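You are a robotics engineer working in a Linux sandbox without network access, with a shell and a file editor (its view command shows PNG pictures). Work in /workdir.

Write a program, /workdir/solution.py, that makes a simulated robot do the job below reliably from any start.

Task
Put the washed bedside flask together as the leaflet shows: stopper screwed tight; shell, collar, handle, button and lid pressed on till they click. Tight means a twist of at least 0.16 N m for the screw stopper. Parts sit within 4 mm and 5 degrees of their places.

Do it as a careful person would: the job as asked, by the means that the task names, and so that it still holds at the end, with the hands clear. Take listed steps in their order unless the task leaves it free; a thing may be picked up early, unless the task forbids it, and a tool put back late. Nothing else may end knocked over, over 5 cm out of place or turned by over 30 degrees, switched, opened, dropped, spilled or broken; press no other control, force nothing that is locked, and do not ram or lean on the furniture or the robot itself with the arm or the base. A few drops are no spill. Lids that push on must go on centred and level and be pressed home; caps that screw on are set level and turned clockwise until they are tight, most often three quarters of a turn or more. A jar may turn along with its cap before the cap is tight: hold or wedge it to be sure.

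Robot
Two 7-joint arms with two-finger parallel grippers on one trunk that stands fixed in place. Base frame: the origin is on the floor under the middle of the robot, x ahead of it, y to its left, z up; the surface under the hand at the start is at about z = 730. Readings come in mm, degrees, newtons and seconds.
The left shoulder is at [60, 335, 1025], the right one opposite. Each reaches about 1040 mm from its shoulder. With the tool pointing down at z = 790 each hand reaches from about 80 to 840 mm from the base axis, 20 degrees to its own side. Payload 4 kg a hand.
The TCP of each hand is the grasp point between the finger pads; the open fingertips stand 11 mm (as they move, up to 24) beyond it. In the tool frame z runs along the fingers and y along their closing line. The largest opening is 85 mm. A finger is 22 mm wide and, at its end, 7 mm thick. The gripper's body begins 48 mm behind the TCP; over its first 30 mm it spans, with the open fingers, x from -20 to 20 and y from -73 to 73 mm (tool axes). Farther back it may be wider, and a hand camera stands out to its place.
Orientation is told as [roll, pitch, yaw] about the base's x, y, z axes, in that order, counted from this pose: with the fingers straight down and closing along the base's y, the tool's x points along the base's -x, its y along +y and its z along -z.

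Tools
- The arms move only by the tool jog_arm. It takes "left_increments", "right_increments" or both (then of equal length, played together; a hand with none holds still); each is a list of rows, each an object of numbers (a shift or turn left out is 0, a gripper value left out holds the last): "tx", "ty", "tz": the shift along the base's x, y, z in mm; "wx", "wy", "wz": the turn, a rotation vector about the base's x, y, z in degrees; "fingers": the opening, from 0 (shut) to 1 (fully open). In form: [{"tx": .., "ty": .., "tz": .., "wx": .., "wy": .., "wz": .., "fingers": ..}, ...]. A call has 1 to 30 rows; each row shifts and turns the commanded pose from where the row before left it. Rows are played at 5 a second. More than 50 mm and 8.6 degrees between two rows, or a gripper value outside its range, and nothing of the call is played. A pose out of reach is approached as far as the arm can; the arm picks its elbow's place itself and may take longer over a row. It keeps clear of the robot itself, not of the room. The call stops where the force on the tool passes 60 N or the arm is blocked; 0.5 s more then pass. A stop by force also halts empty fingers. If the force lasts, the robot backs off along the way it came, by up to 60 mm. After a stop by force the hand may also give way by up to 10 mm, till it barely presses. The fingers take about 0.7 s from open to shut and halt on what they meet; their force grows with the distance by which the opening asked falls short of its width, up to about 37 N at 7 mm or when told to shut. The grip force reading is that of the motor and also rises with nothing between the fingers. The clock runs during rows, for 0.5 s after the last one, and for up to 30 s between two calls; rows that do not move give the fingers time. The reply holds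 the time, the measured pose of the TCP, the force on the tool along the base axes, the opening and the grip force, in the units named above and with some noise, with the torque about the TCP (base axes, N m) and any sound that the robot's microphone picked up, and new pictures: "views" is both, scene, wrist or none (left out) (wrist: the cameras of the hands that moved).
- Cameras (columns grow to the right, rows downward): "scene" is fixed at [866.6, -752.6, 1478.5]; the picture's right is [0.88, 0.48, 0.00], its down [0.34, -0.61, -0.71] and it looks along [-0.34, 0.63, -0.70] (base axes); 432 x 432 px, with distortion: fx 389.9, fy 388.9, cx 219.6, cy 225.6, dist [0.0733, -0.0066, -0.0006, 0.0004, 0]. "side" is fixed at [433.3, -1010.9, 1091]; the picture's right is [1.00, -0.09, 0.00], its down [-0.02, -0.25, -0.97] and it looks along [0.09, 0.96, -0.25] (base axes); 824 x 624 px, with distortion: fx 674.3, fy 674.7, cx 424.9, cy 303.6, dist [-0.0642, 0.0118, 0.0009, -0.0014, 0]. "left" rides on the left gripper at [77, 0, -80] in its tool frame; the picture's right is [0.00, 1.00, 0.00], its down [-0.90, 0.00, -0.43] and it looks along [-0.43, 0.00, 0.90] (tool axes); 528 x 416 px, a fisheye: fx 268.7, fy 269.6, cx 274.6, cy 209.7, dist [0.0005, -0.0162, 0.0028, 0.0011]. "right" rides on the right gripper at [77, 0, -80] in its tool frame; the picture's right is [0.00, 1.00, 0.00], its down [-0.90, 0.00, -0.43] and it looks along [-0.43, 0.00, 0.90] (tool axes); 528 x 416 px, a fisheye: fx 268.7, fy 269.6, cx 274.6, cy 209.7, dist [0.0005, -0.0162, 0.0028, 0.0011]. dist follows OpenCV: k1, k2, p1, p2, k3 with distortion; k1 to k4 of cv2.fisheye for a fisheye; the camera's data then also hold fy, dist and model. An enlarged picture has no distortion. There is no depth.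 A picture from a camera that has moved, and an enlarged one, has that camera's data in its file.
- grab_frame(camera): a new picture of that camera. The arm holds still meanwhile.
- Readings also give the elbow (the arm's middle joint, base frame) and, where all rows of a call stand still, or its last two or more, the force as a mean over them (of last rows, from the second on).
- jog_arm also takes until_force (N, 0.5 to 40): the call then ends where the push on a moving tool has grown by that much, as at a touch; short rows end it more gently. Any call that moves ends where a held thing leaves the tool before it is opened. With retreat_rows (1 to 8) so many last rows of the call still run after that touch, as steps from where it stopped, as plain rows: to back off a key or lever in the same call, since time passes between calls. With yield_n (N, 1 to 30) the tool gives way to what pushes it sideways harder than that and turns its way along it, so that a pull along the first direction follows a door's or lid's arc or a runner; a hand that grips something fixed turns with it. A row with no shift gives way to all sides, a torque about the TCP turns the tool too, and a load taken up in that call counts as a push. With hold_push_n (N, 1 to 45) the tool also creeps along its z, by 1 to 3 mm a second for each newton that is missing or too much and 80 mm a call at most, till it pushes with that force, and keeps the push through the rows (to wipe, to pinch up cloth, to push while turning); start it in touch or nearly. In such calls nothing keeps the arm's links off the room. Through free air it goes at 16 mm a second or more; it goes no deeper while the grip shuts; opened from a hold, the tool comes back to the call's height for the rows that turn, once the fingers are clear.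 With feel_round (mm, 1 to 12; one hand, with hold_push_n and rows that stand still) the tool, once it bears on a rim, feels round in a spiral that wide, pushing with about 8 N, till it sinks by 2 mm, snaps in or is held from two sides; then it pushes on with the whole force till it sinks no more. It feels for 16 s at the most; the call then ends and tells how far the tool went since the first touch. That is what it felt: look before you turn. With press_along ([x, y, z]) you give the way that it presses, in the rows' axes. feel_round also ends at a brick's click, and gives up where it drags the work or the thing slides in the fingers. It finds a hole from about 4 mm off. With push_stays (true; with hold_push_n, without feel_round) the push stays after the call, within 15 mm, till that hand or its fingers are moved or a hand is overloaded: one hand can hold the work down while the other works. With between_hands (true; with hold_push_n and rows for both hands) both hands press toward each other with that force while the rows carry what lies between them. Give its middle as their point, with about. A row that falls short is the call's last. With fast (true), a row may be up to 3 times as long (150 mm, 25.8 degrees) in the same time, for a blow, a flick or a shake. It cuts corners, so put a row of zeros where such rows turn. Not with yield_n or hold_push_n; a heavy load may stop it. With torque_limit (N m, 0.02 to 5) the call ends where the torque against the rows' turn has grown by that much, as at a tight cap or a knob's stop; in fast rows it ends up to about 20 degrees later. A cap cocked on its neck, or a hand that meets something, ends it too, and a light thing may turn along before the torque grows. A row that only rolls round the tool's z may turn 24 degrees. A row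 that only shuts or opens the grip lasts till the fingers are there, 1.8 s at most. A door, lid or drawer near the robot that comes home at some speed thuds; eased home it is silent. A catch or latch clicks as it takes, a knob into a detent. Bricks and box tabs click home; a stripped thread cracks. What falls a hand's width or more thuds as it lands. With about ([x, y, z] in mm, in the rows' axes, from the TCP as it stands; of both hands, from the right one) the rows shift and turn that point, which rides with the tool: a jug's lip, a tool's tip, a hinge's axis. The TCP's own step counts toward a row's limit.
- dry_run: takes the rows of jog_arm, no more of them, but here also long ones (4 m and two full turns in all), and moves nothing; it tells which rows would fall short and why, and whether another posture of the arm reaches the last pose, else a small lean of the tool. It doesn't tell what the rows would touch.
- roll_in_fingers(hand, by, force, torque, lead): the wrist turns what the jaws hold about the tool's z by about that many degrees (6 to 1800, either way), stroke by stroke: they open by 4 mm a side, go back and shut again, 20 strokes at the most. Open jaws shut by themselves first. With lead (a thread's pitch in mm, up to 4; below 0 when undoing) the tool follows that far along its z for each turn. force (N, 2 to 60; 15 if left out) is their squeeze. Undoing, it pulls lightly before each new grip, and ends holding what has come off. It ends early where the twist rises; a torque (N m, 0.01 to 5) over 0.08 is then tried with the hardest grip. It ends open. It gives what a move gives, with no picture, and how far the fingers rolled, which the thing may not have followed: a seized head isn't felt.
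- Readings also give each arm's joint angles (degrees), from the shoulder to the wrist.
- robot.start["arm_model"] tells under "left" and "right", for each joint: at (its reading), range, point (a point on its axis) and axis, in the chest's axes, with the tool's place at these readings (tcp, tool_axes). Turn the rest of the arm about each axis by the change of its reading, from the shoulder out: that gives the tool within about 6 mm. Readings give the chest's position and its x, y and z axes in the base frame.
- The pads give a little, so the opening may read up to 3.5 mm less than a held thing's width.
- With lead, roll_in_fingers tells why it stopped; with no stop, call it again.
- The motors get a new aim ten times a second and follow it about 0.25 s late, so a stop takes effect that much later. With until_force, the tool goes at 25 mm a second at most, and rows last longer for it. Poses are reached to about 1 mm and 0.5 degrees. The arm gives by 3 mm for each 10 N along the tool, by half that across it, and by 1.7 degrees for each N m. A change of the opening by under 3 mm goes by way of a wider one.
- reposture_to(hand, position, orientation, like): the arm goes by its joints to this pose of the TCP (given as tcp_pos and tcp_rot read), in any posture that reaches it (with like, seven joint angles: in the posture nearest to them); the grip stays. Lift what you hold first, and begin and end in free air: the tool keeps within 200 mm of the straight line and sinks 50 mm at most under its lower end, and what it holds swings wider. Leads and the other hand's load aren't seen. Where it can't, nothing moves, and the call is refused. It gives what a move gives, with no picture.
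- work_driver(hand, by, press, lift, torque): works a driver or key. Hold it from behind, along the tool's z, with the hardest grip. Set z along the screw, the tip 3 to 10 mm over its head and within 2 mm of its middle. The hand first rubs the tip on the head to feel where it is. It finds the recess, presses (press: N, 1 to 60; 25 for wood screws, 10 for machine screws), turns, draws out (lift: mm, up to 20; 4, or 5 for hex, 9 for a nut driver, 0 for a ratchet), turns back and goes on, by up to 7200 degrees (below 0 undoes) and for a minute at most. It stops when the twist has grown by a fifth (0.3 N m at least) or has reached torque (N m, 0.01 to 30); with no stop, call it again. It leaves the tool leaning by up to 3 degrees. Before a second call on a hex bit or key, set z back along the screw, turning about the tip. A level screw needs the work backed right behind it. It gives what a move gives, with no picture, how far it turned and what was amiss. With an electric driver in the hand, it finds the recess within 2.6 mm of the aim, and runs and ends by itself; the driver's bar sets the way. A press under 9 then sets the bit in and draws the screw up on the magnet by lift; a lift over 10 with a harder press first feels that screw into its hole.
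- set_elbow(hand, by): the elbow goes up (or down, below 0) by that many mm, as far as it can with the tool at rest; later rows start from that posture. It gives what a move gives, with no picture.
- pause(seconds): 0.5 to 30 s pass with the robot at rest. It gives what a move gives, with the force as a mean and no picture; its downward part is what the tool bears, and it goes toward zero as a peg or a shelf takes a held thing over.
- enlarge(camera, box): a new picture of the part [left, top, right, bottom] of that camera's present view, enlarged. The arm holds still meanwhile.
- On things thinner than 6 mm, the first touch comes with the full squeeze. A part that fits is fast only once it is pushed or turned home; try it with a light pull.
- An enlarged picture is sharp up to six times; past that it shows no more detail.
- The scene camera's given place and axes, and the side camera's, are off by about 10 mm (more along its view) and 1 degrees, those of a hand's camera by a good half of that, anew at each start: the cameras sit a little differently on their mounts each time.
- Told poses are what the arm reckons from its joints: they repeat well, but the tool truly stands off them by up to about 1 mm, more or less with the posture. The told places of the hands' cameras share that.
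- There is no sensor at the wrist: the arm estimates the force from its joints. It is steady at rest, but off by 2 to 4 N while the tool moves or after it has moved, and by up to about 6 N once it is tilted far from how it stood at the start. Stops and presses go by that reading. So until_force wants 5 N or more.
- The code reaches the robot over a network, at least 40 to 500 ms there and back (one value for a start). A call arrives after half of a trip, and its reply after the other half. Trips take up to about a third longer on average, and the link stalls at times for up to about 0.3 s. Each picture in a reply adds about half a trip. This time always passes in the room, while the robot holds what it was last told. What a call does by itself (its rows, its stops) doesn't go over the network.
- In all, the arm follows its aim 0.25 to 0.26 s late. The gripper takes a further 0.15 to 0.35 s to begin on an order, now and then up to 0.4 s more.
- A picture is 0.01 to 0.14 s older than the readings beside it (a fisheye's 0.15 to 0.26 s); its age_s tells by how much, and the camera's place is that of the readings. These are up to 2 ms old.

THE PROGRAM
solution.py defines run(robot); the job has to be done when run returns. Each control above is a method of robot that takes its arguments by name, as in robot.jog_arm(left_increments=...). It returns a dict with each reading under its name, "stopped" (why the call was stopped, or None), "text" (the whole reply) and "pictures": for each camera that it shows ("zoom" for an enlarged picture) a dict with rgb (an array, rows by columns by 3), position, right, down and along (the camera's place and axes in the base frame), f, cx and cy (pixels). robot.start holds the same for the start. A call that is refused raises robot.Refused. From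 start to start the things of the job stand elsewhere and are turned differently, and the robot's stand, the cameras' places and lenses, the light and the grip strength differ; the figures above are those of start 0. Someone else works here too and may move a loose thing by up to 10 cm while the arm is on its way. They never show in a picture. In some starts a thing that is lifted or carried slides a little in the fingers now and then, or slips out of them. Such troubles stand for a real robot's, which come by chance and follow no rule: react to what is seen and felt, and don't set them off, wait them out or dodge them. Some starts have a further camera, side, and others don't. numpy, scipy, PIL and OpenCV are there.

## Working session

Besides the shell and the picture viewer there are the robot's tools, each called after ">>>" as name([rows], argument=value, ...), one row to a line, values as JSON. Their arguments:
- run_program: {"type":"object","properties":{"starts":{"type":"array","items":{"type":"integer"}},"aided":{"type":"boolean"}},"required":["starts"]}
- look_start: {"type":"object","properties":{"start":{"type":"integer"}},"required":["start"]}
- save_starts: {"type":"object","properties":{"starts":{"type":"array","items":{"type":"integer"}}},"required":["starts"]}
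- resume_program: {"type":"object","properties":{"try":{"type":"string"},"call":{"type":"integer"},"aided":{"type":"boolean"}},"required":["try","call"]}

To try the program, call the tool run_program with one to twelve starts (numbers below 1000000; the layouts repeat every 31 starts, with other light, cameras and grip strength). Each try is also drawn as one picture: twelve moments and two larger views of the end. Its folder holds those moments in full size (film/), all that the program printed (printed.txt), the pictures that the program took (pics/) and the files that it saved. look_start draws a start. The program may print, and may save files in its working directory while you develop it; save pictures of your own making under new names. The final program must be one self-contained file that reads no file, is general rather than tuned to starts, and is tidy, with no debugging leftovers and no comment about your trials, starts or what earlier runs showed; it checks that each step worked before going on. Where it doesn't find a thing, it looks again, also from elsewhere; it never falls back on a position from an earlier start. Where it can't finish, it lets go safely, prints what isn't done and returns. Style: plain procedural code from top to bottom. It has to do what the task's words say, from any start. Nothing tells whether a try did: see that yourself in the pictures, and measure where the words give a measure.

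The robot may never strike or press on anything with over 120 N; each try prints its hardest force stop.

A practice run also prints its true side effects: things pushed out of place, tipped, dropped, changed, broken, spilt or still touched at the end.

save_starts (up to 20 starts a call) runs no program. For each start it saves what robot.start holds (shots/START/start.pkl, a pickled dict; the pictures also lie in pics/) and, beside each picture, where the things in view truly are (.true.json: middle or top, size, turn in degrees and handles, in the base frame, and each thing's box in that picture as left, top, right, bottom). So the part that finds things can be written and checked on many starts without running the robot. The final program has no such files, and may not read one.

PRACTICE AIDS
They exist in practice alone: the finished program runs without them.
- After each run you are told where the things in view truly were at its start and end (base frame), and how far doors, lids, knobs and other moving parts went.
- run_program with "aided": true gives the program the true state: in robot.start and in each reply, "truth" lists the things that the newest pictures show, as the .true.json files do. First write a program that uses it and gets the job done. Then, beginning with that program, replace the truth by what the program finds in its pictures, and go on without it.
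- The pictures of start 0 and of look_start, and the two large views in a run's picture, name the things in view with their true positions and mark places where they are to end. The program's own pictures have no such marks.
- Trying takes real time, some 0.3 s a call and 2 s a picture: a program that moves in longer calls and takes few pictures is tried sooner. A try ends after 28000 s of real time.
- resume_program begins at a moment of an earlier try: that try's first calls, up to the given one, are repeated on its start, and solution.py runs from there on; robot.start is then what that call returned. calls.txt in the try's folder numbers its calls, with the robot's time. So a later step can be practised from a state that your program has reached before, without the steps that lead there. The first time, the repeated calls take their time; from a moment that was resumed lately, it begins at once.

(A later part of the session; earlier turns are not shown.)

View /workdir/runs/046_start167/film.png

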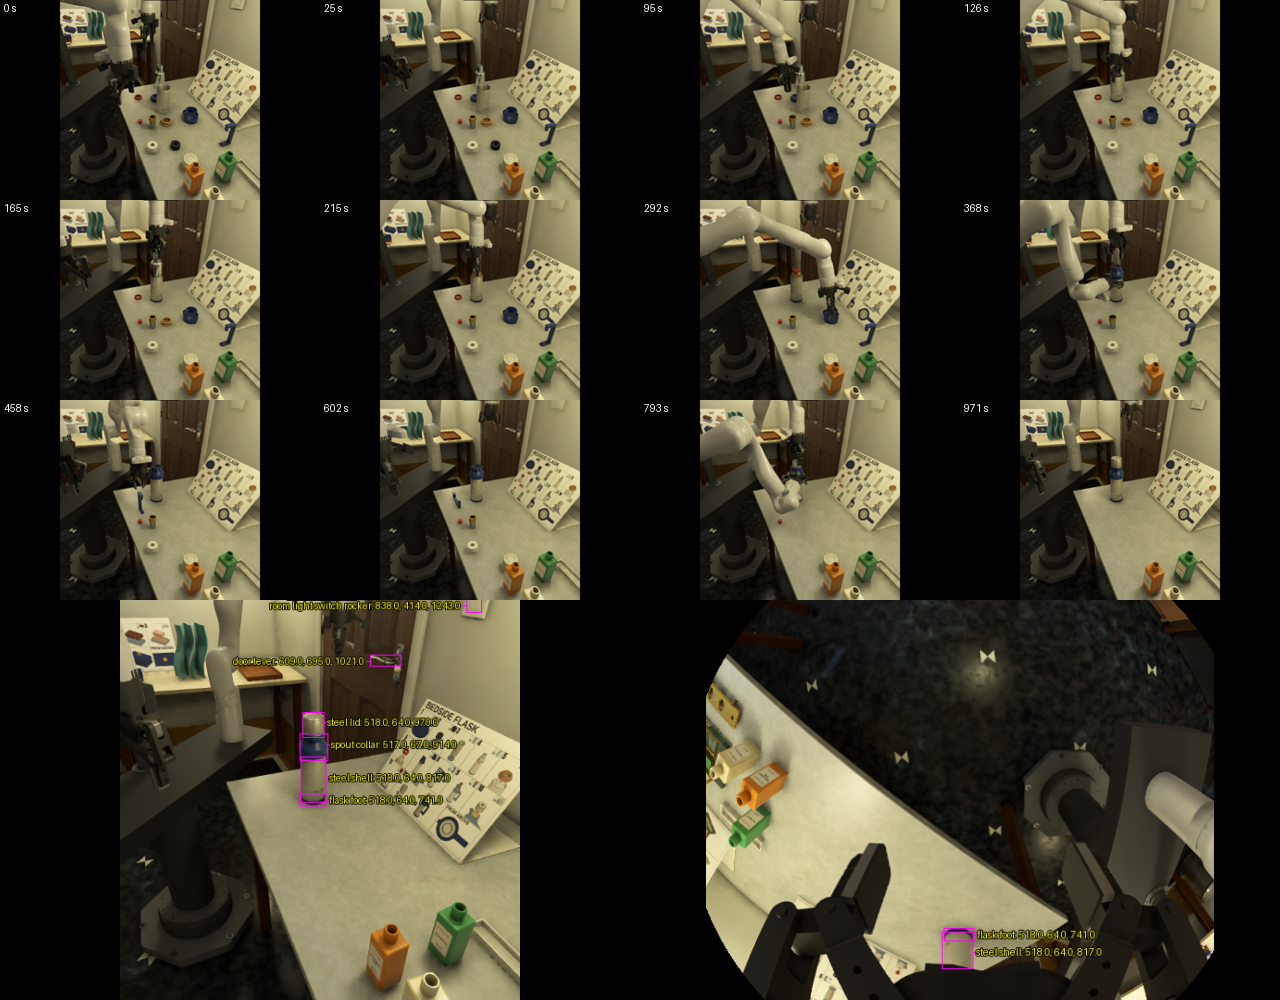

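>>> run_program(starts=[170,171,172,173,174,176,177,178,179,180])

```text
start 170: the program ran to its end; ended at 812 s after 365 calls; force stops 0; side effects: none; picture: runs/047_start170/film.png
truly, at the start (base frame, mm): flask foot middle [601.0, -170.0, 741.0], turned -147.0 degrees; rubber cushion middle [424.0, 174.0, 742.0], turned -118.0 degrees; glass liner middle [490.0, -100.0, 811.0], turned -14.0 degrees; cork spacer middle [374.0, 32.0, 740.0], turned 31.0 degrees; neck seal middle [537.0, 132.0, 737.0], turned 32.0 degrees; tea strainer middle [565.0, 53.0, 764.0], turned 147.0 degrees; steel shell middle [501.0, 234.0, 805.0], turned 142.0 degrees; spout collar middle [676.0, -13.0, 762.0], turned 132.0 degrees; flask handle middle [755.0, 46.0, 788.0], turned -89.0 degrees; screw stopper middle [478.0, 78.0, 747.0], turned -137.0 degrees; pour button middle [774.0, -166.0, 741.0], turned -107.0 degrees; steel lid middle [782.0, -348.0, 753.0], turned -56.0 degrees
truly, at the end (base frame, mm): flask foot middle [603.0, -171.0, 741.0], turned -148.0 degrees; rubber cushion middle [603.0, -171.0, 754.0], turned -74.0 degrees; glass liner middle [603.0, -171.0, 847.0], turned -30.0 degrees; cork spacer middle [603.0, -171.0, 897.0], turned -1.0 degrees; neck seal middle [603.0, -171.0, 925.0], turned 8.0 degrees; tea strainer middle [603.0, -171.0, 922.0], turned 135.0 degrees; steel shell middle [603.0, -171.0, 817.0], turned 96.0 degrees; spout collar middle [602.0, -175.0, 914.0], turned -101.0 degrees; flask handle middle [591.0, -233.0, 865.0], turned -99.0 degrees; screw stopper middle [603.0, -171.0, 955.0], turned 12.0 degrees; pour button middle [603.0, -171.0, 973.0], turned -107.0 degrees; steel lid middle [603.0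, -171.0, 970.0], turned -41.0 degrees; door lever middle [609.0, 695.0, 1021.0], turned to -0.0 degrees (shut 0.0, open 40.0); room light switch rocker middle [838.0, 414.0, 1243.0], turned to 7.0 degrees (shut -7.0, open 7.0)
truly, parts that move: room light switch rocker turns from -7 (shut) to 7 (open) degrees: 7 at the start, 7 to 7 on the way, 7 at the end; door lever turns from 0 (shut) to 40 (open) degrees: -0 at the start, -0 to -0 on the way, -0 at the end
The flask is put together.

start 171: the program ran to its end; ended at 776 s after 376 calls; force stops 0; side effects: none; picture: runs/047_start171/film.png
truly, at the start (base frame, mm): flask foot middle [625.0, 9.0, 741.0], turned -156.0 degrees; rubber cushion middle [388.0, -48.0, 742.0], turned -84.0 degrees; glass liner middle [563.0, 178.0, 811.0], turned 149.0 degrees; cork spacer middle [680.0, 97.0, 740.0], turned -46.0 degrees; neck seal middle [385.0, 125.0, 737.0], turned -36.0 degrees; tea strainer middle [445.0, -98.0, 764.0], turned 167.0 degrees; steel shell middle [487.0, 53.0, 805.0], turned 99.0 degrees; spout collar middle [850.0, -192.0, 762.0], turned -107.0 degrees; flask handle middle [595.0, -251.0, 788.0], turned -99.0 degrees; screw stopper middle [537.0, -133.0, 747.0], turned 127.0 degrees; pour button middle [520.0, -50.0, 741.0], turned -90.0 degrees; steel lid middle [649.0, -150.0, 753.0], turned 84.0 degrees; leaflet middle [847.0, 187.0, 863.0], turned -34.0 degrees
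truly, at the end (base frame, mm): flask foot middle [602.0, -52.0, 741.0], turned -157.0 degrees; rubber cushion middle [602.0, -52.0, 754.0], turned -100.0 degrees; glass liner middle [603.0, -52.0, 847.0], turned 89.0 degrees; cork spacer middle [603.0, -52.0, 897.0], turned -43.0 degrees; neck seal middle [603.0, -52.0, 925.0], turned -67.0 degrees; tea strainer middle [603.0, -52.0, 922.0], turned 167.0 degrees; steel shell middle [602.0, -52.0, 817.0], turned 84.0 degrees; spout collar middle [602.0, -56.0, 914.0], turned -91.0 degrees; flask handle middle [601.0, -115.0, 865.0], turned -92.0 degrees; screw stopper middle [602.0, -52.0, 955.0], turned -39.0 degrees; pour button middle [602.0, -52.0, 973.0], turned -89.0 degrees; steel lid middle [602.0, -52.0, 971.0], turned 69.0 degrees; door lever middle [609.0, 695.0, 1021.0], turned to -0.0 degrees (shut 0.0, open 40.0); room light switch rocker middle [838.0, 414.0, 1243.0], turned to 7.0 degrees (shut -7.0, open 7.0)
truly, parts that move: room light switch rocker turns from -7 (shut) to 7 (open) degrees: 7 at the start, 7 to 7 on the way, 7 at the end; door lever turns from 0 (shut) to 40 (open) degrees: -0 at the start, -0 to -0 on the way, -0 at the end
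spacer: it has slipped out of the fingers
collar: it has slid in the fingers
collar: it has slid in the fingers
The flask is put together.

start 172: the program ran to its end; ended at 885 s after 344 calls; force stops 0; side effects: none; picture: runs/047_start172/film.png
truly, at the start (base frame, mm): flask foot middle [713.0, -58.0, 741.0], turned -91.0 degrees; rubber cushion middle [553.0, -70.0, 742.0], turned -130.0 degrees; glass liner middle [655.0, 150.0, 811.0], turned 151.0 degrees; cork spacer middle [442.0, -7.0, 740.0], turned -88.0 degrees; neck seal middle [497.0, 123.0, 737.0], turned 67.0 degrees; tea strainer middle [837.0, -317.0, 764.0], turned -165.0 degrees; steel shell middle [597.0, 242.0, 805.0], turned 65.0 degrees; spout collar middle [865.0, -11.0, 762.0], turned 48.0 degrees; flask handle middle [592.0, 72.0, 788.0], turned -152.0 degrees; screw stopper middle [366.0, 47.0, 747.0], turned 41.0 degrees; pour button middle [509.0, -130.0, 741.0], turned 94.0 degrees; steel lid middle [805.0, -185.0, 753.0], turned 27.0 degrees; leaflet middle [835.0, 289.0, 863.0], turned -52.0 degrees
truly, at the end (base frame, mm): flask foot middle [600.0, -162.0, 741.0], turned -91.0 degrees; rubber cushion middle [600.0, -162.0, 754.0], turned -137.0 degrees; glass liner middle [601.0, -163.0, 847.0], turned 121.0 degrees; cork spacer middle [600.0, -163.0, 897.0], turned -118.0 degrees; neck seal middle [600.0, -163.0, 925.0], turned 37.0 degrees; tea strainer middle [600.0, -162.0, 922.0], turned -150.0 degrees; steel shell middle [600.0, -162.0, 817.0], turned 50.0 degrees; spout collar middle [601.0, -166.0, 914.0], turned -75.0 degrees; flask handle middle [617.0, -223.0, 865.0], turned -75.0 degrees; screw stopper middle [600.0,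 -162.0, 955.0], turned -169.0 degrees; pour button middle [600.0, -162.0, 973.0], turned 78.0 degrees; steel lid middle [600.0, -162.0, 971.0], turned 42.0 degrees; door lever middle [644.0, 731.0, 1021.0], turned to -0.0 degrees (shut 0.0, open 40.0)
truly, parts that move: room light switch rocker turns from -7 (shut) to 7 (open) degrees: 7 at the start, 7 to 7 on the way, 7 at the end; door lever turns from 0 (shut) to 40 (open) degrees: -0 at the start, -0 to -0 on the way, -0 at the end
cushion: it is not where it was
lid: it has slid in the fingers
The flask is put together.

start 173: the program ran to its end; ended at 704 s after 340 calls; force stops 0; side effects: none; picture: runs/047_start173/film.png
truly, at the start (base frame, mm): flask foot middle [561.0, -142.0, 741.0], turned 75.0 degrees; rubber cushion middle [314.0, -252.0, 742.0], turned -9.0 degrees; glass liner middle [502.0, 0.0, 811.0], turned -12.0 degrees; cork spacer middle [482.0, 123.0, 740.0], turned -5.0 degrees; neck seal middle [388.0, -56.0, 737.0], turned 68.0 degrees; tea strainer middle [356.0, 61.0, 764.0], turned 108.0 degrees; steel shell middle [670.0, 143.0, 805.0], turned 58.0 degrees; spout collar middle [511.0, -316.0, 762.0], turned 48.0 degrees; flask handle middle [335.0, -471.0, 788.0], turned 162.0 degrees; screw stopper middle [468.0, -172.0, 747.0], turned -14.0 degrees; pour button middle [278.0, -351.0, 741.0], turned -18.0 degrees; steel lid middle [370.0, -365.0, 753.0], turned 31.0 degrees; leaflet middle [781.0, -174.0, 863.0], turned -84.0 degrees; shampoo bottle middle [490.0, -555.0, 794.0], turned -85.0 degrees; shower gel bottle middle [360.0, -550.0, 794.0], turned -87.0 degrees
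truly, at the end (base frame, mm): flask foot middle [561.0, -145.0, 741.0], turned 74.0 degrees; rubber cushion middle [562.0, -145.0, 754.0], turned 20.0 degrees; glass liner middle [561.0, -145.0, 847.0], turned -28.0 degrees; cork spacer middle [561.0, -145.0, 897.0], turned -37.0 degrees; neck seal middle [561.0, -145.0, 925.0], turned 52.0 degrees; tea strainer middle [562.0, -146.0, 922.0], turned 71.0 degrees; steel shell middle [561.0, -145.0, 817.0], turned 27.0 degrees; spout collar middle [562.0, -149.0, 914.0], turned -76.0 degrees; flask handle middle [577.0, -207.0, 865.0], turned -76.0 degrees; screw stopper middle [561.0, -145.0, 955.0], turned -179.0 degrees; pour button middle [561.0, -145.0, 973.0], turned 11.0 degrees; steel lid middle [561.0, -145.0, 970.0], turned 61.0 degrees; shampoo bottle middle [490.0, -555.0, 794.0], turned -85.0 degrees; shower gel bottle middle [360.0, -550.0, 794.0], turned -87.0 degrees; conditioner bottle middle [365.0, -640.0, 794.0], turned -96.0 degrees; drip dish middle [585.0, -615.0, 739.0], turned -88.0 degrees
The flask is put together.

start 174: the program ran to its end; ended at 635 s after 331 calls; force stops 0; side effects: none; picture: runs/047_start174/film.png
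truly, at the start (base frame, mm): flask foot middle [470.0, -9.0, 741.0], turned -94.0 degrees; rubber cushion middle [459.0, 249.0, 742.0], turned -129.0 degrees; glass liner middle [609.0, 53.0, 811.0], turned -146.0 degrees; cork spacer middle [316.0, 41.0, 740.0], turned -16.0 degrees; neck seal middle [324.0, 243.0, 737.0], turned -63.0 degrees; tea strainer middle [404.0, 168.0, 764.0], turned -20.0 degrees; steel shell middle [564.0, 184.0, 805.0], turned -42.0 degrees; spout collar middle [585.0, -158.0, 762.0], turned -177.0 degrees; flask handle middle [470.0, -313.0, 788.0], turned -159.0 degrees; screw stopper middle [465.0, -187.0, 747.0], turned 111.0 degrees; pour button middle [301.0, 172.0, 741.0], turned -20.0 degrees; steel lid middle [382.0, -173.0, 753.0], turned 171.0 degrees; shampoo bottle middle [490.0, -455.0, 794.0], turned -85.0 degrees; shower gel bottle middle [360.0, -450.0, 794.0], turned -87.0 degrees; leaflet middle [789.0, 28.0, 863.0], turned -83.0 degrees; conditioner bottle middle [365.0, -540.0, 794.0], turned -96.0 degrees
truly, at the end (base frame, mm): flask foot middle [469.0, -10.0, 741.0], turned -95.0 degrees; rubber cushion middle [469.0, -10.0, 754.0], turned -159.0 degrees; glass liner middle [468.0, -9.0, 847.0], turned -162.0 degrees; cork spacer middle [469.0, -10.0, 897.0], turned -3.0 degrees; neck seal middle [469.0, -9.0, 925.0], turned -94.0 degrees; tea strainer middle [469.0, -9.0, 922.0], turned -31.0 degrees; steel shell middle [469.0, -10.0, 817.0], turned -72.0 degrees; spout collar middle [468.0, -13.0, 914.0], turned -105.0 degrees; flask handle middle [452.0, -71.0, 865.0], turned -106.0 degrees; screw stopper middle [469.0, -10.0, 955.0], turned -54.0 degrees; pour button middle [469.0, -10.0, 973.0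], turned -50.0 degrees; steel lid middle [469.0, -10.0, 970.0], turned -174.0 degrees; shampoo bottle middle [490.0, -455.0, 794.0], turned -85.0 degrees; shower gel bottle middle [360.0, -450.0, 794.0], turned -87.0 degrees; conditioner bottle middle [365.0, -540.0, 794.0], turned -96.0 degrees; drip dish middle [585.0, -515.0, 739.0], turned -88.0 degrees
The flask is put together.

start 176: the program ran to its end; ended at 994 s after 391 calls; force stops 0; side effects: none; picture: runs/047_start176/film.png
truly, at the start (base frame, mm): flask foot middle [541.0, -61.0, 741.0], turned 99.0 degrees; rubber cushion middle [662.0, -286.0, 742.0], turned -67.0 degrees; glass liner middle [599.0, 88.0, 811.0], turned -118.0 degrees; cork spacer middle [676.0, 26.0, 740.0], turned -152.0 degrees; neck seal middle [385.0, -49.0, 737.0], turned 19.0 degrees; tea strainer middle [492.0, 83.0, 764.0], turned -61.0 degrees; steel shell middle [473.0, 194.0, 805.0], turned 75.0 degrees; spout collar middle [818.0, -57.0, 762.0], turned 138.0 degrees; flask handle middle [673.0, -92.0, 788.0], turned 47.0 degrees; screw stopper middle [587.0, -216.0, 747.0], turned -32.0 degrees; pour button middle [672.0, -166.0, 741.0], turned -34.0 degrees; steel lid middle [748.0, -250.0, 753.0], turned 112.0 degrees; leaflet middle [806.0, 227.0, 863.0], turned -50.0 degrees
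truly, at the end (base frame, mm): flask foot middle [544.0, -58.0, 741.0], turned 99.0 degrees; rubber cushion middle [544.0, -57.0, 754.0], turned -37.0 degrees; glass liner middle [545.0, -58.0, 847.0], turned -174.0 degrees; cork spacer middle [544.0, -58.0, 897.0], turned -166.0 degrees; neck seal middle [544.0, -58.0, 925.0], turned 35.0 degrees; tea strainer middle [492.0, 83.0, 764.0], turned -61.0 degrees; steel shell middle [544.0, -58.0, 817.0], turned 61.0 degrees; spout collar middle [542.0, -61.0, 914.0], turned -119.0 degrees; flask handle middle [702.0, -65.0, 788.0], turned 45.0 degrees; screw stopper middle [587.0, -216.0, 747.0], turned -32.0 degrees; pour button middle [672.0, -166.0, 741.0], turned -34.0 degrees; steel lid middle [748.0, -250.0, 753.0], turned 112.0 degrees; door lever middle [609.0, 695.0, 1021.0], turned to -0.0 degrees (shut 0.0, open 40.0); room light switch rocker middle [838.0, 414.0, 1243.0], turned to 7.0 degrees (shut -7.0, open 7.0)
truly, parts that move: room light switch rocker turns from -7 (shut) to 7 (open) degrees: 7 at the start, 7 to 7 on the way, 7 at the end; door lever turns from 0 (shut) to 40 (open) degrees: -0 at the start, -0 to -0 on the way, -0 at the end
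handle: it has slid in the fingers
handle: it has slid in the fingers
handle: it has slid in the fingers
handle: it has slid in the fingers
handle: it has slid in the fingers
handle: it has slid in the fingers
handle: it has slid in the fingers
handle: it has slid in the fingers
handle: it has slid in the fingers
handle: it has slid in the fingers
handle: it has slid in the fingers
handle: it has slid in the fingers
handle: it has slid in the fingers
Not done: install the handle, install the strainer, install the stopper, fasten the stopper, install the button, install the lid, fasten the lid

start 177: the program ran to its end; ended at 635 s after 283 calls; force stops 0; side effects: none; picture: runs/047_start177/film.png
truly, at the start (base frame, mm): flask foot middle [615.0, 97.0, 741.0], turned 128.0 degrees; rubber cushion middle [612.0, -98.0, 742.0], turned 51.0 degrees; glass liner middle [716.0, -153.0, 811.0], turned -62.0 degrees; cork spacer middle [467.0, -9.0, 740.0], turned -29.0 degrees; neck seal middle [674.0, -21.0, 737.0], turned 85.0 degrees; tea strainer middle [633.0, -206.0, 764.0], turned 13.0 degrees; steel shell middle [492.0, 125.0, 805.0], turned -138.0 degrees; spout collar middle [897.0, -136.0, 762.0], turned 46.0 degrees; flask handle middle [746.0, -231.0, 788.0], turned -129.0 degrees; screw stopper middle [515.0, -159.0, 747.0], turned -47.0 degrees; pour button middle [557.0, -232.0, 741.0], turned 118.0 degrees; steel lid middle [655.0, -344.0, 753.0], turned -121.0 degrees; leaflet middle [791.0, 189.0, 863.0], turned -49.0 degrees; room light switch rocker middle [838.0, 343.0, 1243.0], turned to 7.0 degrees (shut -7.0, open 7.0); door lever middle [609.0, 625.0, 1021.0], turned to -0.0 degrees (shut 0.0, open 40.0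)
truly, at the end (base frame, mm): flask foot middle [617.0, 97.0, 741.0], turned 126.0 degrees; rubber cushion middle [617.0, 97.0, 754.0], turned 80.0 degrees; glass liner middle [618.0, 98.0, 847.0], turned -48.0 degrees; cork spacer middle [617.0, 97.0, 897.0], turned -17.0 degrees; neck seal middle [618.0, 97.0, 925.0], turned 84.0 degrees; tea strainer middle [617.0, 97.0, 922.0], turned 91.0 degrees; steel shell middle [617.0, 97.0, 817.0], turned -140.0 degrees; spout collar middle [614.0, 99.0, 914.0], turned 149.0 degrees; flask handle middle [563.0, 130.0, 865.0], turned 148.0 degrees; screw stopper middle [617.0, 97.0, 955.0], turned 162.0 degrees; pour button middle [617.0, 97.0, 973.0], turned 178.0 degrees; steel lid middle [617.0, 96.0, 971.0], turned -61.0 degrees; door lever middle [609.0, 625.0, 1021.0], turned to -0.0 degrees (shut 0.0, open 40.0); door middle [404.0, 829.0, 999.0], turned to 0.0 degrees (shut 0.0, open 100.0); room light switch rocker middle [838.0, 343.0, 1243.0], turned to 7.0 degrees (shut -7.0, open 7.0)
truly, parts that move: room light switch rocker turns from -7 (shut) to 7 (open) degrees: 7 at the start, 7 to 7 on the way, 7 at the end; door lever turns from 0 (shut) to 40 (open) degrees: -0 at the start, -0 to -0 on the way, -0 at the end; door turns from 0 (shut) to 100 (open) degrees: 0 at the start, 0 to 0 on the way, 0 at the end
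The flask is put together.

start 178: the program ran to its end; ended at 797 s after 371 calls; force stops 0; side effects: none; picture: runs/047_start178/film.png
truly, at the start (base frame, mm): flask foot middle [558.0, -53.0, 741.0], turned 143.0 degrees; rubber cushion middle [620.0, -203.0, 742.0], turned 157.0 degrees; glass liner middle [721.0, 56.0, 811.0], turned 110.0 degrees; cork spacer middle [458.0, 25.0, 740.0], turned -48.0 degrees; neck seal middle [409.0, 159.0, 737.0], turned 25.0 degrees; tea strainer middle [608.0, -286.0, 764.0], turned -54.0 degrees; steel shell middle [538.0, 153.0, 805.0], turned 134.0 degrees; spout collar middle [834.0, -159.0, 762.0], turned 49.0 degrees; flask handle middle [749.0, -92.0, 788.0], turned -144.0 degrees; screw stopper middle [514.0, -173.0, 747.0], turned 67.0 degrees; pour button middle [434.0, -59.0, 741.0], turned 141.0 degrees; steel lid middle [786.0, -279.0, 753.0], turned -108.0 degrees; leaflet middle [850.0, 183.0, 863.0], turned -38.0 degrees
truly, at the end (base frame, mm): flask foot middle [560.0, -53.0, 741.0], turned 141.0 degrees; rubber cushion middle [560.0, -53.0, 754.0], turned 170.0 degrees; glass liner middle [561.0, -53.0, 847.0], turned 93.0 degrees; cork spacer middle [560.0, -53.0, 897.0], turned -49.0 degrees; neck seal middle [560.0, -53.0, 925.0], turned -6.0 degrees; tea strainer middle [561.0, -52.0, 922.0], turned -28.0 degrees; steel shell middle [560.0, -53.0, 817.0], turned 117.0 degrees; spout collar middle [558.0, -49.0, 914.0], turned 119.0 degrees; flask handle middle [529.0, 3.0, 865.0], turned 119.0 degrees; screw stopper middle [560.0, -53.0, 955.0], turned -99.0 degrees; pour button middle [560.0, -53.0, 973.0], turned 141.0 degrees; steel lid middle [560.0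, -53.0, 970.0], turned -77.0 degrees; door lever middle [609.0, 695.0, 1021.0], turned to -0.0 degrees (shut 0.0, open 40.0); room light switch rocker middle [838.0, 414.0, 1243.0], turned to 7.0 degrees (shut -7.0, open 7.0)
truly, parts that move: room light switch rocker turns from -7 (shut) to 7 (open) degrees: 7 at the start, 7 to 7 on the way, 7 at the end; door lever turns from 0 (shut) to 40 (open) degrees: -0 at the start, -0 to -0 on the way, -0 at the end
handle: it has slid in the fingers
lid: it has slipped out of the fingers
lid: it is not where it was
The flask is put together.

start 179: the program ran to its end; ended at 898 s after 354 calls; force stops 0; side effects: none; picture: runs/047_start179/film.png
truly, at the start (base frame, mm): flask foot middle [296.0, 62.0, 741.0], turned 166.0 degrees; rubber cushion middle [343.0, -217.0, 742.0], turned 125.0 degrees; glass liner middle [416.0, 94.0, 811.0], turned -37.0 degrees; cork spacer middle [468.0, 226.0, 740.0], turned -94.0 degrees; neck seal middle [388.0, 296.0, 737.0], turned -108.0 degrees; tea strainer middle [393.0, -323.0, 764.0], turned 139.0 degrees; steel shell middle [525.0, 82.0, 805.0], turned 174.0 degrees; spout collar middle [496.0, -77.0, 762.0], turned -66.0 degrees; flask handle middle [310.0, -92.0, 788.0], turned 69.0 degrees; screw stopper middle [436.0, -190.0, 747.0], turned -160.0 degrees; pour button middle [362.0, -43.0, 741.0], turned -129.0 degrees; steel lid middle [527.0, -203.0, 753.0], turned -123.0 degrees; leaflet middle [744.0, 65.0, 863.0], turned -91.0 degrees; shampoo bottle middle [490.0, -455.0, 794.0], turned -85.0 degrees; shower gel bottle middle [360.0, -450.0, 794.0], turned -87.0 degrees
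truly, at the end (base frame, mm): flask foot middle [401.0, -118.0, 741.0], turned 180.0 degrees; rubber cushion middle [401.0, -118.0, 754.0], turned 34.0 degrees; glass liner middle [401.0, -118.0, 847.0], turned -53.0 degrees; cork spacer middle [401.0, -118.0, 897.0], turned -147.0 degrees; neck seal middle [400.0, -117.0, 925.0], turned -122.0 degrees; tea strainer middle [400.0, -117.0, 922.0], turned 180.0 degrees; steel shell middle [401.0, -118.0, 817.0], turned 143.0 degrees; spout collar middle [397.0, -120.0, 914.0], turned -150.0 degrees; flask handle middle [346.0, -149.0, 865.0], turned -150.0 degrees; screw stopper middle [401.0, -118.0, 955.0], turned -26.0 degrees; pour button middle [401.0, -118.0, 973.0], turned -115.0 degrees; steel lid middle [401.0, -118.0, 971.0], turned -108.0 degrees; shampoo bottle middle [490.0, -455.0, 794.0], turned -85.0 degrees; shower gel bottle middle [360.0, -450.0, 794.0], turned -87.0 degrees; conditioner bottle middle [365.0, -540.0, 794.0], turned -96.0 degrees; drip dish middle [585.0, -515.0, 739.0], turned -88.0 degrees
truly, parts that move: room light switch rocker turns from -7 (shut) to 7 (open) degrees: 7 at the start, 7 to 7 on the way, 7 at the end
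seal: it has slipped out of the fingers
handle: it has slid in the fingers
The flask is put together.

start 180: the program ran to its end; ended at 701 s after 321 calls; force stops 0; side effects: none; picture: runs/047_start180/film.png
truly, at the start (base frame, mm): flask foot middle [583.0, -303.0, 741.0], turned 11.0 degrees; rubber cushion middle [407.0, 181.0, 742.0], turned 129.0 degrees; glass liner middle [557.0, 219.0, 811.0], turned -139.0 degrees; cork spacer middle [383.0, 271.0, 740.0], turned 26.0 degrees; neck seal middle [628.0, 50.0, 737.0], turned -57.0 degrees; tea strainer middle [642.0, -109.0, 764.0], turned -176.0 degrees; steel shell middle [648.0, 331.0, 805.0], turned 78.0 degrees; spout collar middle [541.0, -52.0, 762.0], turned 158.0 degrees; flask handle middle [463.0, -188.0, 788.0], turned -172.0 degrees; screw stopper middle [505.0, 89.0, 747.0], turned -114.0 degrees; pour button middle [436.0, -336.0, 741.0], turned 70.0 degrees; steel lid middle [379.0, -27.0, 753.0], turned -41.0 degrees; shampoo bottle middle [540.0, -405.0, 794.0], turned -85.0 degrees; shower gel bottle middle [410.0, -400.0, 794.0], turned -87.0 degrees; conditioner bottle middle [415.0, -490.0, 794.0], turned -96.0 degrees; drip dish middle [635.0, -465.0, 739.0], turned -88.0 degrees
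truly, at the end (base frame, mm): flask foot middle [399.0, 78.0, 741.0], turned 56.0 degrees; rubber cushion middle [399.0, 78.0, 754.0], turned 128.0 degrees; glass liner middle [399.0, 77.0, 847.0], turned -169.0 degrees; cork spacer middle [399.0, 78.0, 897.0], turned -3.0 degrees; neck seal middle [399.0, 78.0, 925.0], turned -72.0 degrees; tea strainer middle [399.0, 78.0, 922.0], turned -150.0 degrees; steel shell middle [399.0, 78.0, 817.0], turned 47.0 degrees; spout collar middle [399.0, 82.0, 914.0], turned 89.0 degrees; flask handle middle [400.0, 142.0, 865.0], turned 89.0 degrees; screw stopper middle [399.0, 78.0, 955.0], turned 65.0 degrees; pour button middle [399.0, 78.0, 973.0], turned 115.0 degrees; steel lid middle [400.0, 79.0, 971.0], turned -26.0 degrees; conditioner bottle middle [415.0, -490.0, 794.0], turned -96.0 degrees; shower gel bottle middle [410.0, -400.0, 794.0], turned -87.0 degrees; shampoo bottle middle [540.0, -405.0, 794.0], turned -85.0 degrees; drip dish middle [635.0, -465.0, 739.0], turned -88.0 degrees
foot: it is not where it was
The flask is put together.
```

```bash
cd /workdir; ls runs/047_start176 runs/047_start176/pics | head -150; grep -n "slid in the fingers" solution.py; ls src_045; cat mk.sh
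```

```text
runs/047_start176:
calls.txt
film
film.png
pics
printed.txt
solution.py

runs/047_start176/pics:
000_left.json
000_left.png
000_right.json
000_right.png
000_scene.json
000_scene.png
000_side.json
000_side.png
006_left.json
006_left.png
009_left.json
009_left.png
011_left.json
011_left.png
014_left.json
014_left.png
016_left.json
016_left.png
022_right.json
022_right.png
025_right.json
025_right.png
027_right.json
027_right.png
030_right.json
030_right.png
032_right.json
032_right.png
036_zoom.json
036_zoom.png
041_zoom.json
041_zoom.png
044_zoom.json
044_zoom.png
045_zoom.json
045_zoom.png
053_zoom.json
053_zoom.png
057_zoom.json
057_zoom.png
062_zoom.json
062_zoom.png
065_zoom.json
065_zoom.png
066_zoom.json
066_zoom.png
081_zoom.json
081_zoom.png
086_zoom.json
086_zoom.png
088_zoom.json
088_zoom.png
089_zoom.json
089_zoom.png
101_zoom.json
101_zoom.png
103_zoom.json
103_zoom.png
108_zoom.json
108_zoom.png
111_zoom.json
111_zoom.png
112_zoom.json
112_zoom.png
120_zoom.json
120_zoom.png
122_zoom.json
122_zoom.png
127_zoom.json
127_zoom.png
129_zoom.json
129_zoom.png
130_zoom.json
130_zoom.png
138_zoom.json
138_zoom.png
142_zoom.json
142_zoom.png
146_zoom.json
146_zoom.png
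150_zoom.json
150_zoom.png
151_zoom.json
151_zoom.png
160_zoom.json
160_zoom.png
166_zoom.json
166_zoom.png
170_zoom.json
170_zoom.png
183_zoom.json
183_zoom.png
187_zoom.json
187_zoom.png
191_zoom.json
191_zoom.png
195_zoom.json
195_zoom.png
197_zoom.json
197_zoom.png
205_zoom.json
205_zoom.png
209_zoom.json
209_zoom.png
212_zoom.json
212_zoom.png
213_zoom.json
213_zoom.png
224_zoom.json
224_zoom.png
226_zoom.json
226_zoom.png
236_zoom.json
236_zoom.png
241_zoom.json
241_zoom.png
248_zoom.json
248_zoom.png
251_zoom.json
251_zoom.png
256_zoom.json
256_zoom.png
260_zoom.json
260_zoom.png
263_zoom.json
263_zoom.png
270_zoom.json
270_zoom.png
274_zoom.json
274_zoom.png
278_zoom.json
278_zoom.png
280_zoom.json
280_zoom.png
287_zoom.json
287_zoom.png
291_zoom.json
291_zoom.png
295_zoom.json
295_zoom.png
297_zoom.json
1692:        raise RuntimeError("it has slid in the fingers")
a_head.py
b_shapes.py
c_geom.py
d_vision.py
e_motion.py
f_survey.py
g_plan.py
h_travel.py
i_job.py
#!/bin/sh
# sh mk.sh            -> dev build;  sh mk.sh final -> final build;  sh mk.sh runs/NNN_startS CALL -> resume build
cd /workdir
cat src/*.py > solution.py
[ "$1" = final ] && exit 0
cat dev/tail.py >> solution.py
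[ -n "$2" ] && python - "$1" "$2" >> solution.py <<'P'
import sys,pickle,zlib,base64
s=pickle.load(open(f'{sys.argv[1]}/state{sys.argv[2]}.pkl','rb')); s.update(pickle.load(open(f'{sys.argv[1]}/room.pkl','rb')))
print('import zlib,base64\nRESUME_N=',sys.argv[2],'\nRESUME=',base64.b64encode(zlib.compress(pickle.dumps(s),9)))
P
[ -n "$3" ] && cat "$3" >> solution.py
python -m py_compile solution.py
```

View /workdir/runs/047_start176/film.png

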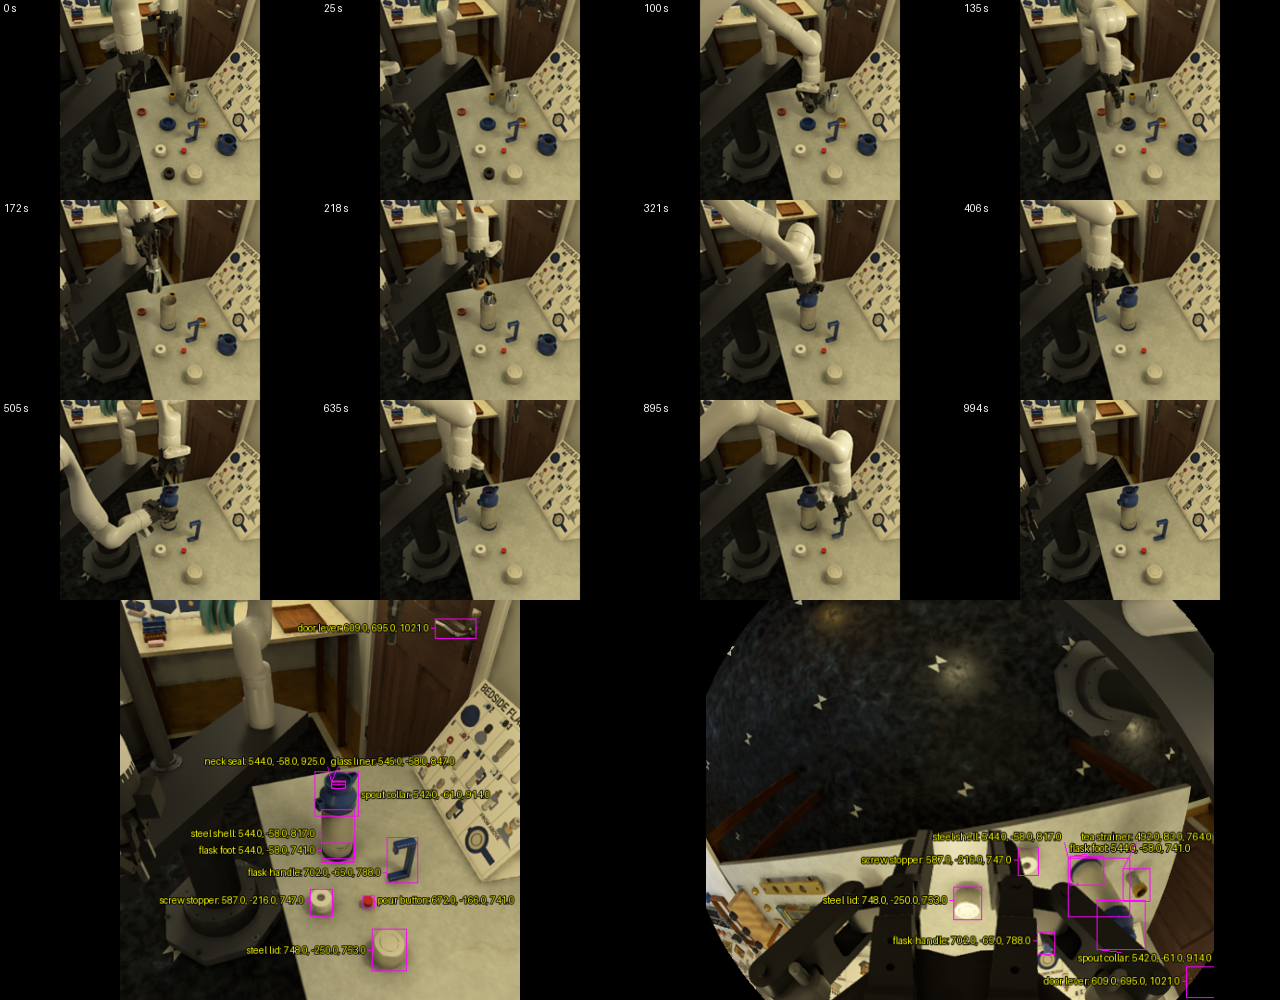

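```bash
cd /workdir; grep -n "^def " solution.py; sed -n 165,260p runs/047_start176/calls.txt | cut -c1-200
```

```text
147:def frame(position=(0, 0, 0), turn=(0, 0, 0)):
155:def apply(pose, points):
159:def lifted(pose, height):
163:def backed(pose, distance):
167:def inverse(pose):
171:def turn_of(rotation):
175:def unit(vectors):
179:def lean_of(tool):
184:def heading(vector):
188:def wrap(angle):
192:def line_points(a, b, spacing):
199:def box_corners(box):
204:def box_lines(box, spacing):
210:def hidden(name, points, eye):
236:def outline(name, eye, near=True):
260:def gap_to(name, pose, points, grounded=False):
269:def hull_points(name):
277:def middle_of(name, pose):
281:def top_of(name, pose):
285:def upright(pose):
289:def lying(pose):
293:def resting(name, tilt, roll):
301:def rests(name, tilt=0, roll=0):
310:def camera_pose(view):
314:def project(view, points, camera=None):
328:def sample(image, pixels):
337:def finger_reach(opening):
342:def finger_links(opening):
358:def make_view(hand, picture, tool, opening):
375:def edge_field(image, blur, free):
387:def view_field(view, blur):
394:def pixels_per_mm(view, point):
398:def seen_edges(view, name, pose, others=(), masked=True):
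413:def doubled(normals):
417:def find_edges(view, pixels, normals, reach):
434:def level_grid(reach, step):
439:def edge_match(view, name, pose, shifts, step, others=(), most=150):
455:def slide_search(views, name, pose, shifts, step, others=()):
462:def best_of(scored_poses):
466:def moved(pose, twist, centre):
471:def turned(name, pose, turn):
476:def solve_robustly(jacobian, offsets, weights, spread, prior):
485:def refine(views, name, pose, freedoms, centre=None, others=(), reaches=(1.5, 1.0, 0.6, 0.4, 0.4)):
512:def call(control, **arguments):
525:def reading(hand, name):
529:def tool_pose(hand):
534:def hand_pose(position, yaw, tilt=0):
539:def bearing(hand, position):
543:def middle_yaw(hand, pose):
548:def lean_and_spin(hand, pose):
554:def way(hand, start, end, pace=45.0):
565:def aimed_pose(hand):
572:def fingers_empty(hand):
577:def play(hand, poses, opening=None, rest=0, **options):
597:def nudge(hand, height):
602:def move(hand, pose, pace=45.0, **options):
608:def table_match(view, name, rest):
623:def likely_places(views, name, rest, slack=0, count=4):
633:def adjust_mounts(sightings, places, reach, search=0):
673:def table_freedoms(name, pose):
677:def unmasked(view):
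681:def centre_on_fingers(views):
690:def table_colour(views):
696:def colour_match(views, name, pose):
706:def unoccupied(name, pose, places):
710:def table_fits(views, name, poses, slack=0, count=10, near=None):
730:def find_parts(views):
748:def agreed_edges(views):
770:def find_obstacles(views, places):
791:def map_room():
813:def arm_posture(hand, pose):
829:def within_limits(hand, pose):
834:def strain(hand, pose, spare=0.0):
848:def hand_points(opening):
856:def arm_points(hand, pose, opening):
864:def clearance(points, skip):
875:def over_table(pose, width):
881:def pose_cost(hand, pose, opening, skip, rise=0.0):
895:def loose_parts():
899:def carry_height():
904:def headroom(points):
914:def inland(point):
919:def load_points(hand, opening):
925:def room_for(hand, pose, opening):
932:def cheapest_path(first, last, step_cost, estimate):
949:def route(hand, start, end, opening):
985:def grip_pose(name, turn, tilt):
996:def grip_turns(name):
1000:def standing_grips(name, for_flask):
1007:def grip_at(point, turn, tilt, width, beyond, aside=0):
1012:def meets_spout(place, tool, width):
1018:def fallen_grips(name):
1035:def suited_grips(grips, rest):
1045:def on_flask(pose):
1049:def goal_cost(hand, name, goal, grip, width, rise):
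1059:def plan_move(name, grips, goals, place=None):
1085:def seat_pose(name, target, yaw=0):
1093:def entry_height(name):
1099:def top_pose(hand, name, place, spin=0):
1107:def plan_side_grip(hand, name, place):
1125:def plan_fastening(name, held):
1134:def later_cost(collar):
1150:def flask_goals(name):
1158:def spot_costs(name, spots):
1170:def free_spots(name, count):
1184:def table_goals(name, spots, rest=np.eye(4)):
1191:def plan_raising(name):
1218:def plan_step(name):
1240:def out_of_reach(hand, pose, reason):
1246:def go_to(hand, pose, pace=20.0):
1257:def raise_elbow(hand):
1263:def travel(hand, pose, opening=None):
1276:def park(hand):
1282:def work_with(hand):
1287:def advance(hand, pose, pace, force):
1301:def set_fingers(hand, opening):
1307:def view_from(hand, picture):
1311:def wide_view(hand):
1315:def close_view(hand, name, pose, margin):
1327:def screens(hand, name, pose):
1336:def evidence(view, name, pose, others):
1343:def best_yaw(views, pose, swing, others):
1351:def close_fit(views, name, poses, reach, swing, others):
1360:def correct_depth(view, name, pose, others):
1371:def sight(hand, name, guess, reach, swing=0):
1385:def look_over_table():
1398:def look_around(point, distance, look):
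1413:def survey():
1433:def resting_fits(views, name, point, others):
1447:def leaning_fit(views, name, pose, others):
1455:def lettering(view, pose):
1465:def inspect(name, guess):
1491:def possible_places(name, last):
1503:def search(name):
1522:def shift_flask(name, pose):
1529:def find_flask(hand, name):
1538:def search_flask():
1555:def clear_rise(name, place, tool, width):
1560:def grasp(hand, width, squeeze):
1565:def fit_in_fingers(views, name, pose, others, swings=False):
1572:def take(hand, name, grip, width):
1598:def held_pose(hand):
1602:def holding_at(hand, pose):
1607:def check_grip(hand):
1632:def let_go(hand, place, back=0):
1643:def set_down(hand, goal):
1658:def viewpoint(hand, name, goal):
1674:def press_home(hand, name):
1685:def insert(hand, name, yaw):
1715:def install(name):
1750:def steadied(name, held):
1775:def press_on(hand, name, holder):
1795:def twist_between(hand, holder, count=3):
1804:def turn_stopper(hand, angle, pace, **options):
1814:def tighten(hand, holder):
1827:def screw_in(hand, holder):
1842:def fasten(name):
1851:def press_again(name):
1868:def refasten():
1879:def empty_hands():
1891:def find_lost():
1900:def open_steps():
1911:def assemble():
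1935:def run(robot):
165 414.6 s enlarge
166 416.5 s jog_arm
167 420.3 s jog_arm
168 422.3 s jog_arm
169 424.4 s jog_arm
170 426.4 s jog_arm
171 428.3 s jog_arm
172 428.6 s enlarge
173 430.6 s jog_arm
174 432.7 s jog_arm
175 434.5 s jog_arm
176 434.7 s enlarge
177 446.9 s jog_arm
178 448.5 s jog_arm
179 448.8 s enlarge
180 449.6 s enlarge
181 451.6 s jog_arm
182 452.5 s jog_arm
183 454.3 s jog_arm
184 456.2 s jog_arm
185 457.2 s jog_arm
186 458.6 s jog_arm
187 459.9 s jog_arm
188 461.8 s jog_arm
189 463.7 s jog_arm
190 463.9 s enlarge
191 472.3 s jog_arm
192 472.6 s enlarge
193 474.5 s jog_arm
194 476.8 s jog_arm
195 478.7 s jog_arm
196 480.5 s jog_arm
197 482.3 s jog_arm
198 488.8 s jog_arm
199 493.9 s jog_arm
200 499.2 s jog_arm
201 499.5 s enlarge
202 501.8 s jog_arm
203 505.0 s jog_arm
204 507.5 s jog_arm
205 507.8 s enlarge
206 509.6 s jog_arm
207 510.5 s jog_arm
208 511.5 s jog_arm
209 513.3 s jog_arm
210 515.1 s jog_arm
211 519.3 s jog_arm
212 519.6 s enlarge
213 525.4 s jog_arm
214 531.5 s jog_arm
215 531.7 s enlarge
216 533.8 s jog_arm
217 535.8 s jog_arm
218 537.6 s jog_arm
219 537.9 s enlarge
220 550.0 s jog_arm
221 551.5 s jog_arm
222 553.0 s set_elbow
223 553.2 s enlarge
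224 561.7 s jog_arm
225 562.0 s enlarge
226 563.9 s jog_arm
227 567.6 s jog_arm
228 569.5 s jog_arm
229 571.3 s jog_arm
230 573.3 s jog_arm
231 575.1 s jog_arm
232 575.4 s enlarge
233 577.4 s jog_arm
234 579.4 s jog_arm
235 581.2 s jog_arm
236 581.5 s enlarge
237 593.2 s jog_arm
238 594.7 s jog_arm
239 595.0 s enlarge
240 603.5 s jog_arm
241 603.7 s enlarge
242 605.7 s jog_arm
243 609.4 s jog_arm
244 611.2 s jog_arm
245 613.0 s jog_arm
246 615.0 s jog_arm
247 616.8 s jog_arm
248 617.1 s enlarge
249 619.1 s jog_arm
250 621.1 s jog_arm
251 623.0 s jog_arm
252 623.3 s enlarge
253 634.7 s jog_arm
254 636.3 s jog_arm
255 636.6 s enlarge
256 645.3 s jog_arm
257 645.5 s enlarge
258 647.4 s jog_arm
259 651.0 s jog_arm
260 652.9 s jog_arm
```

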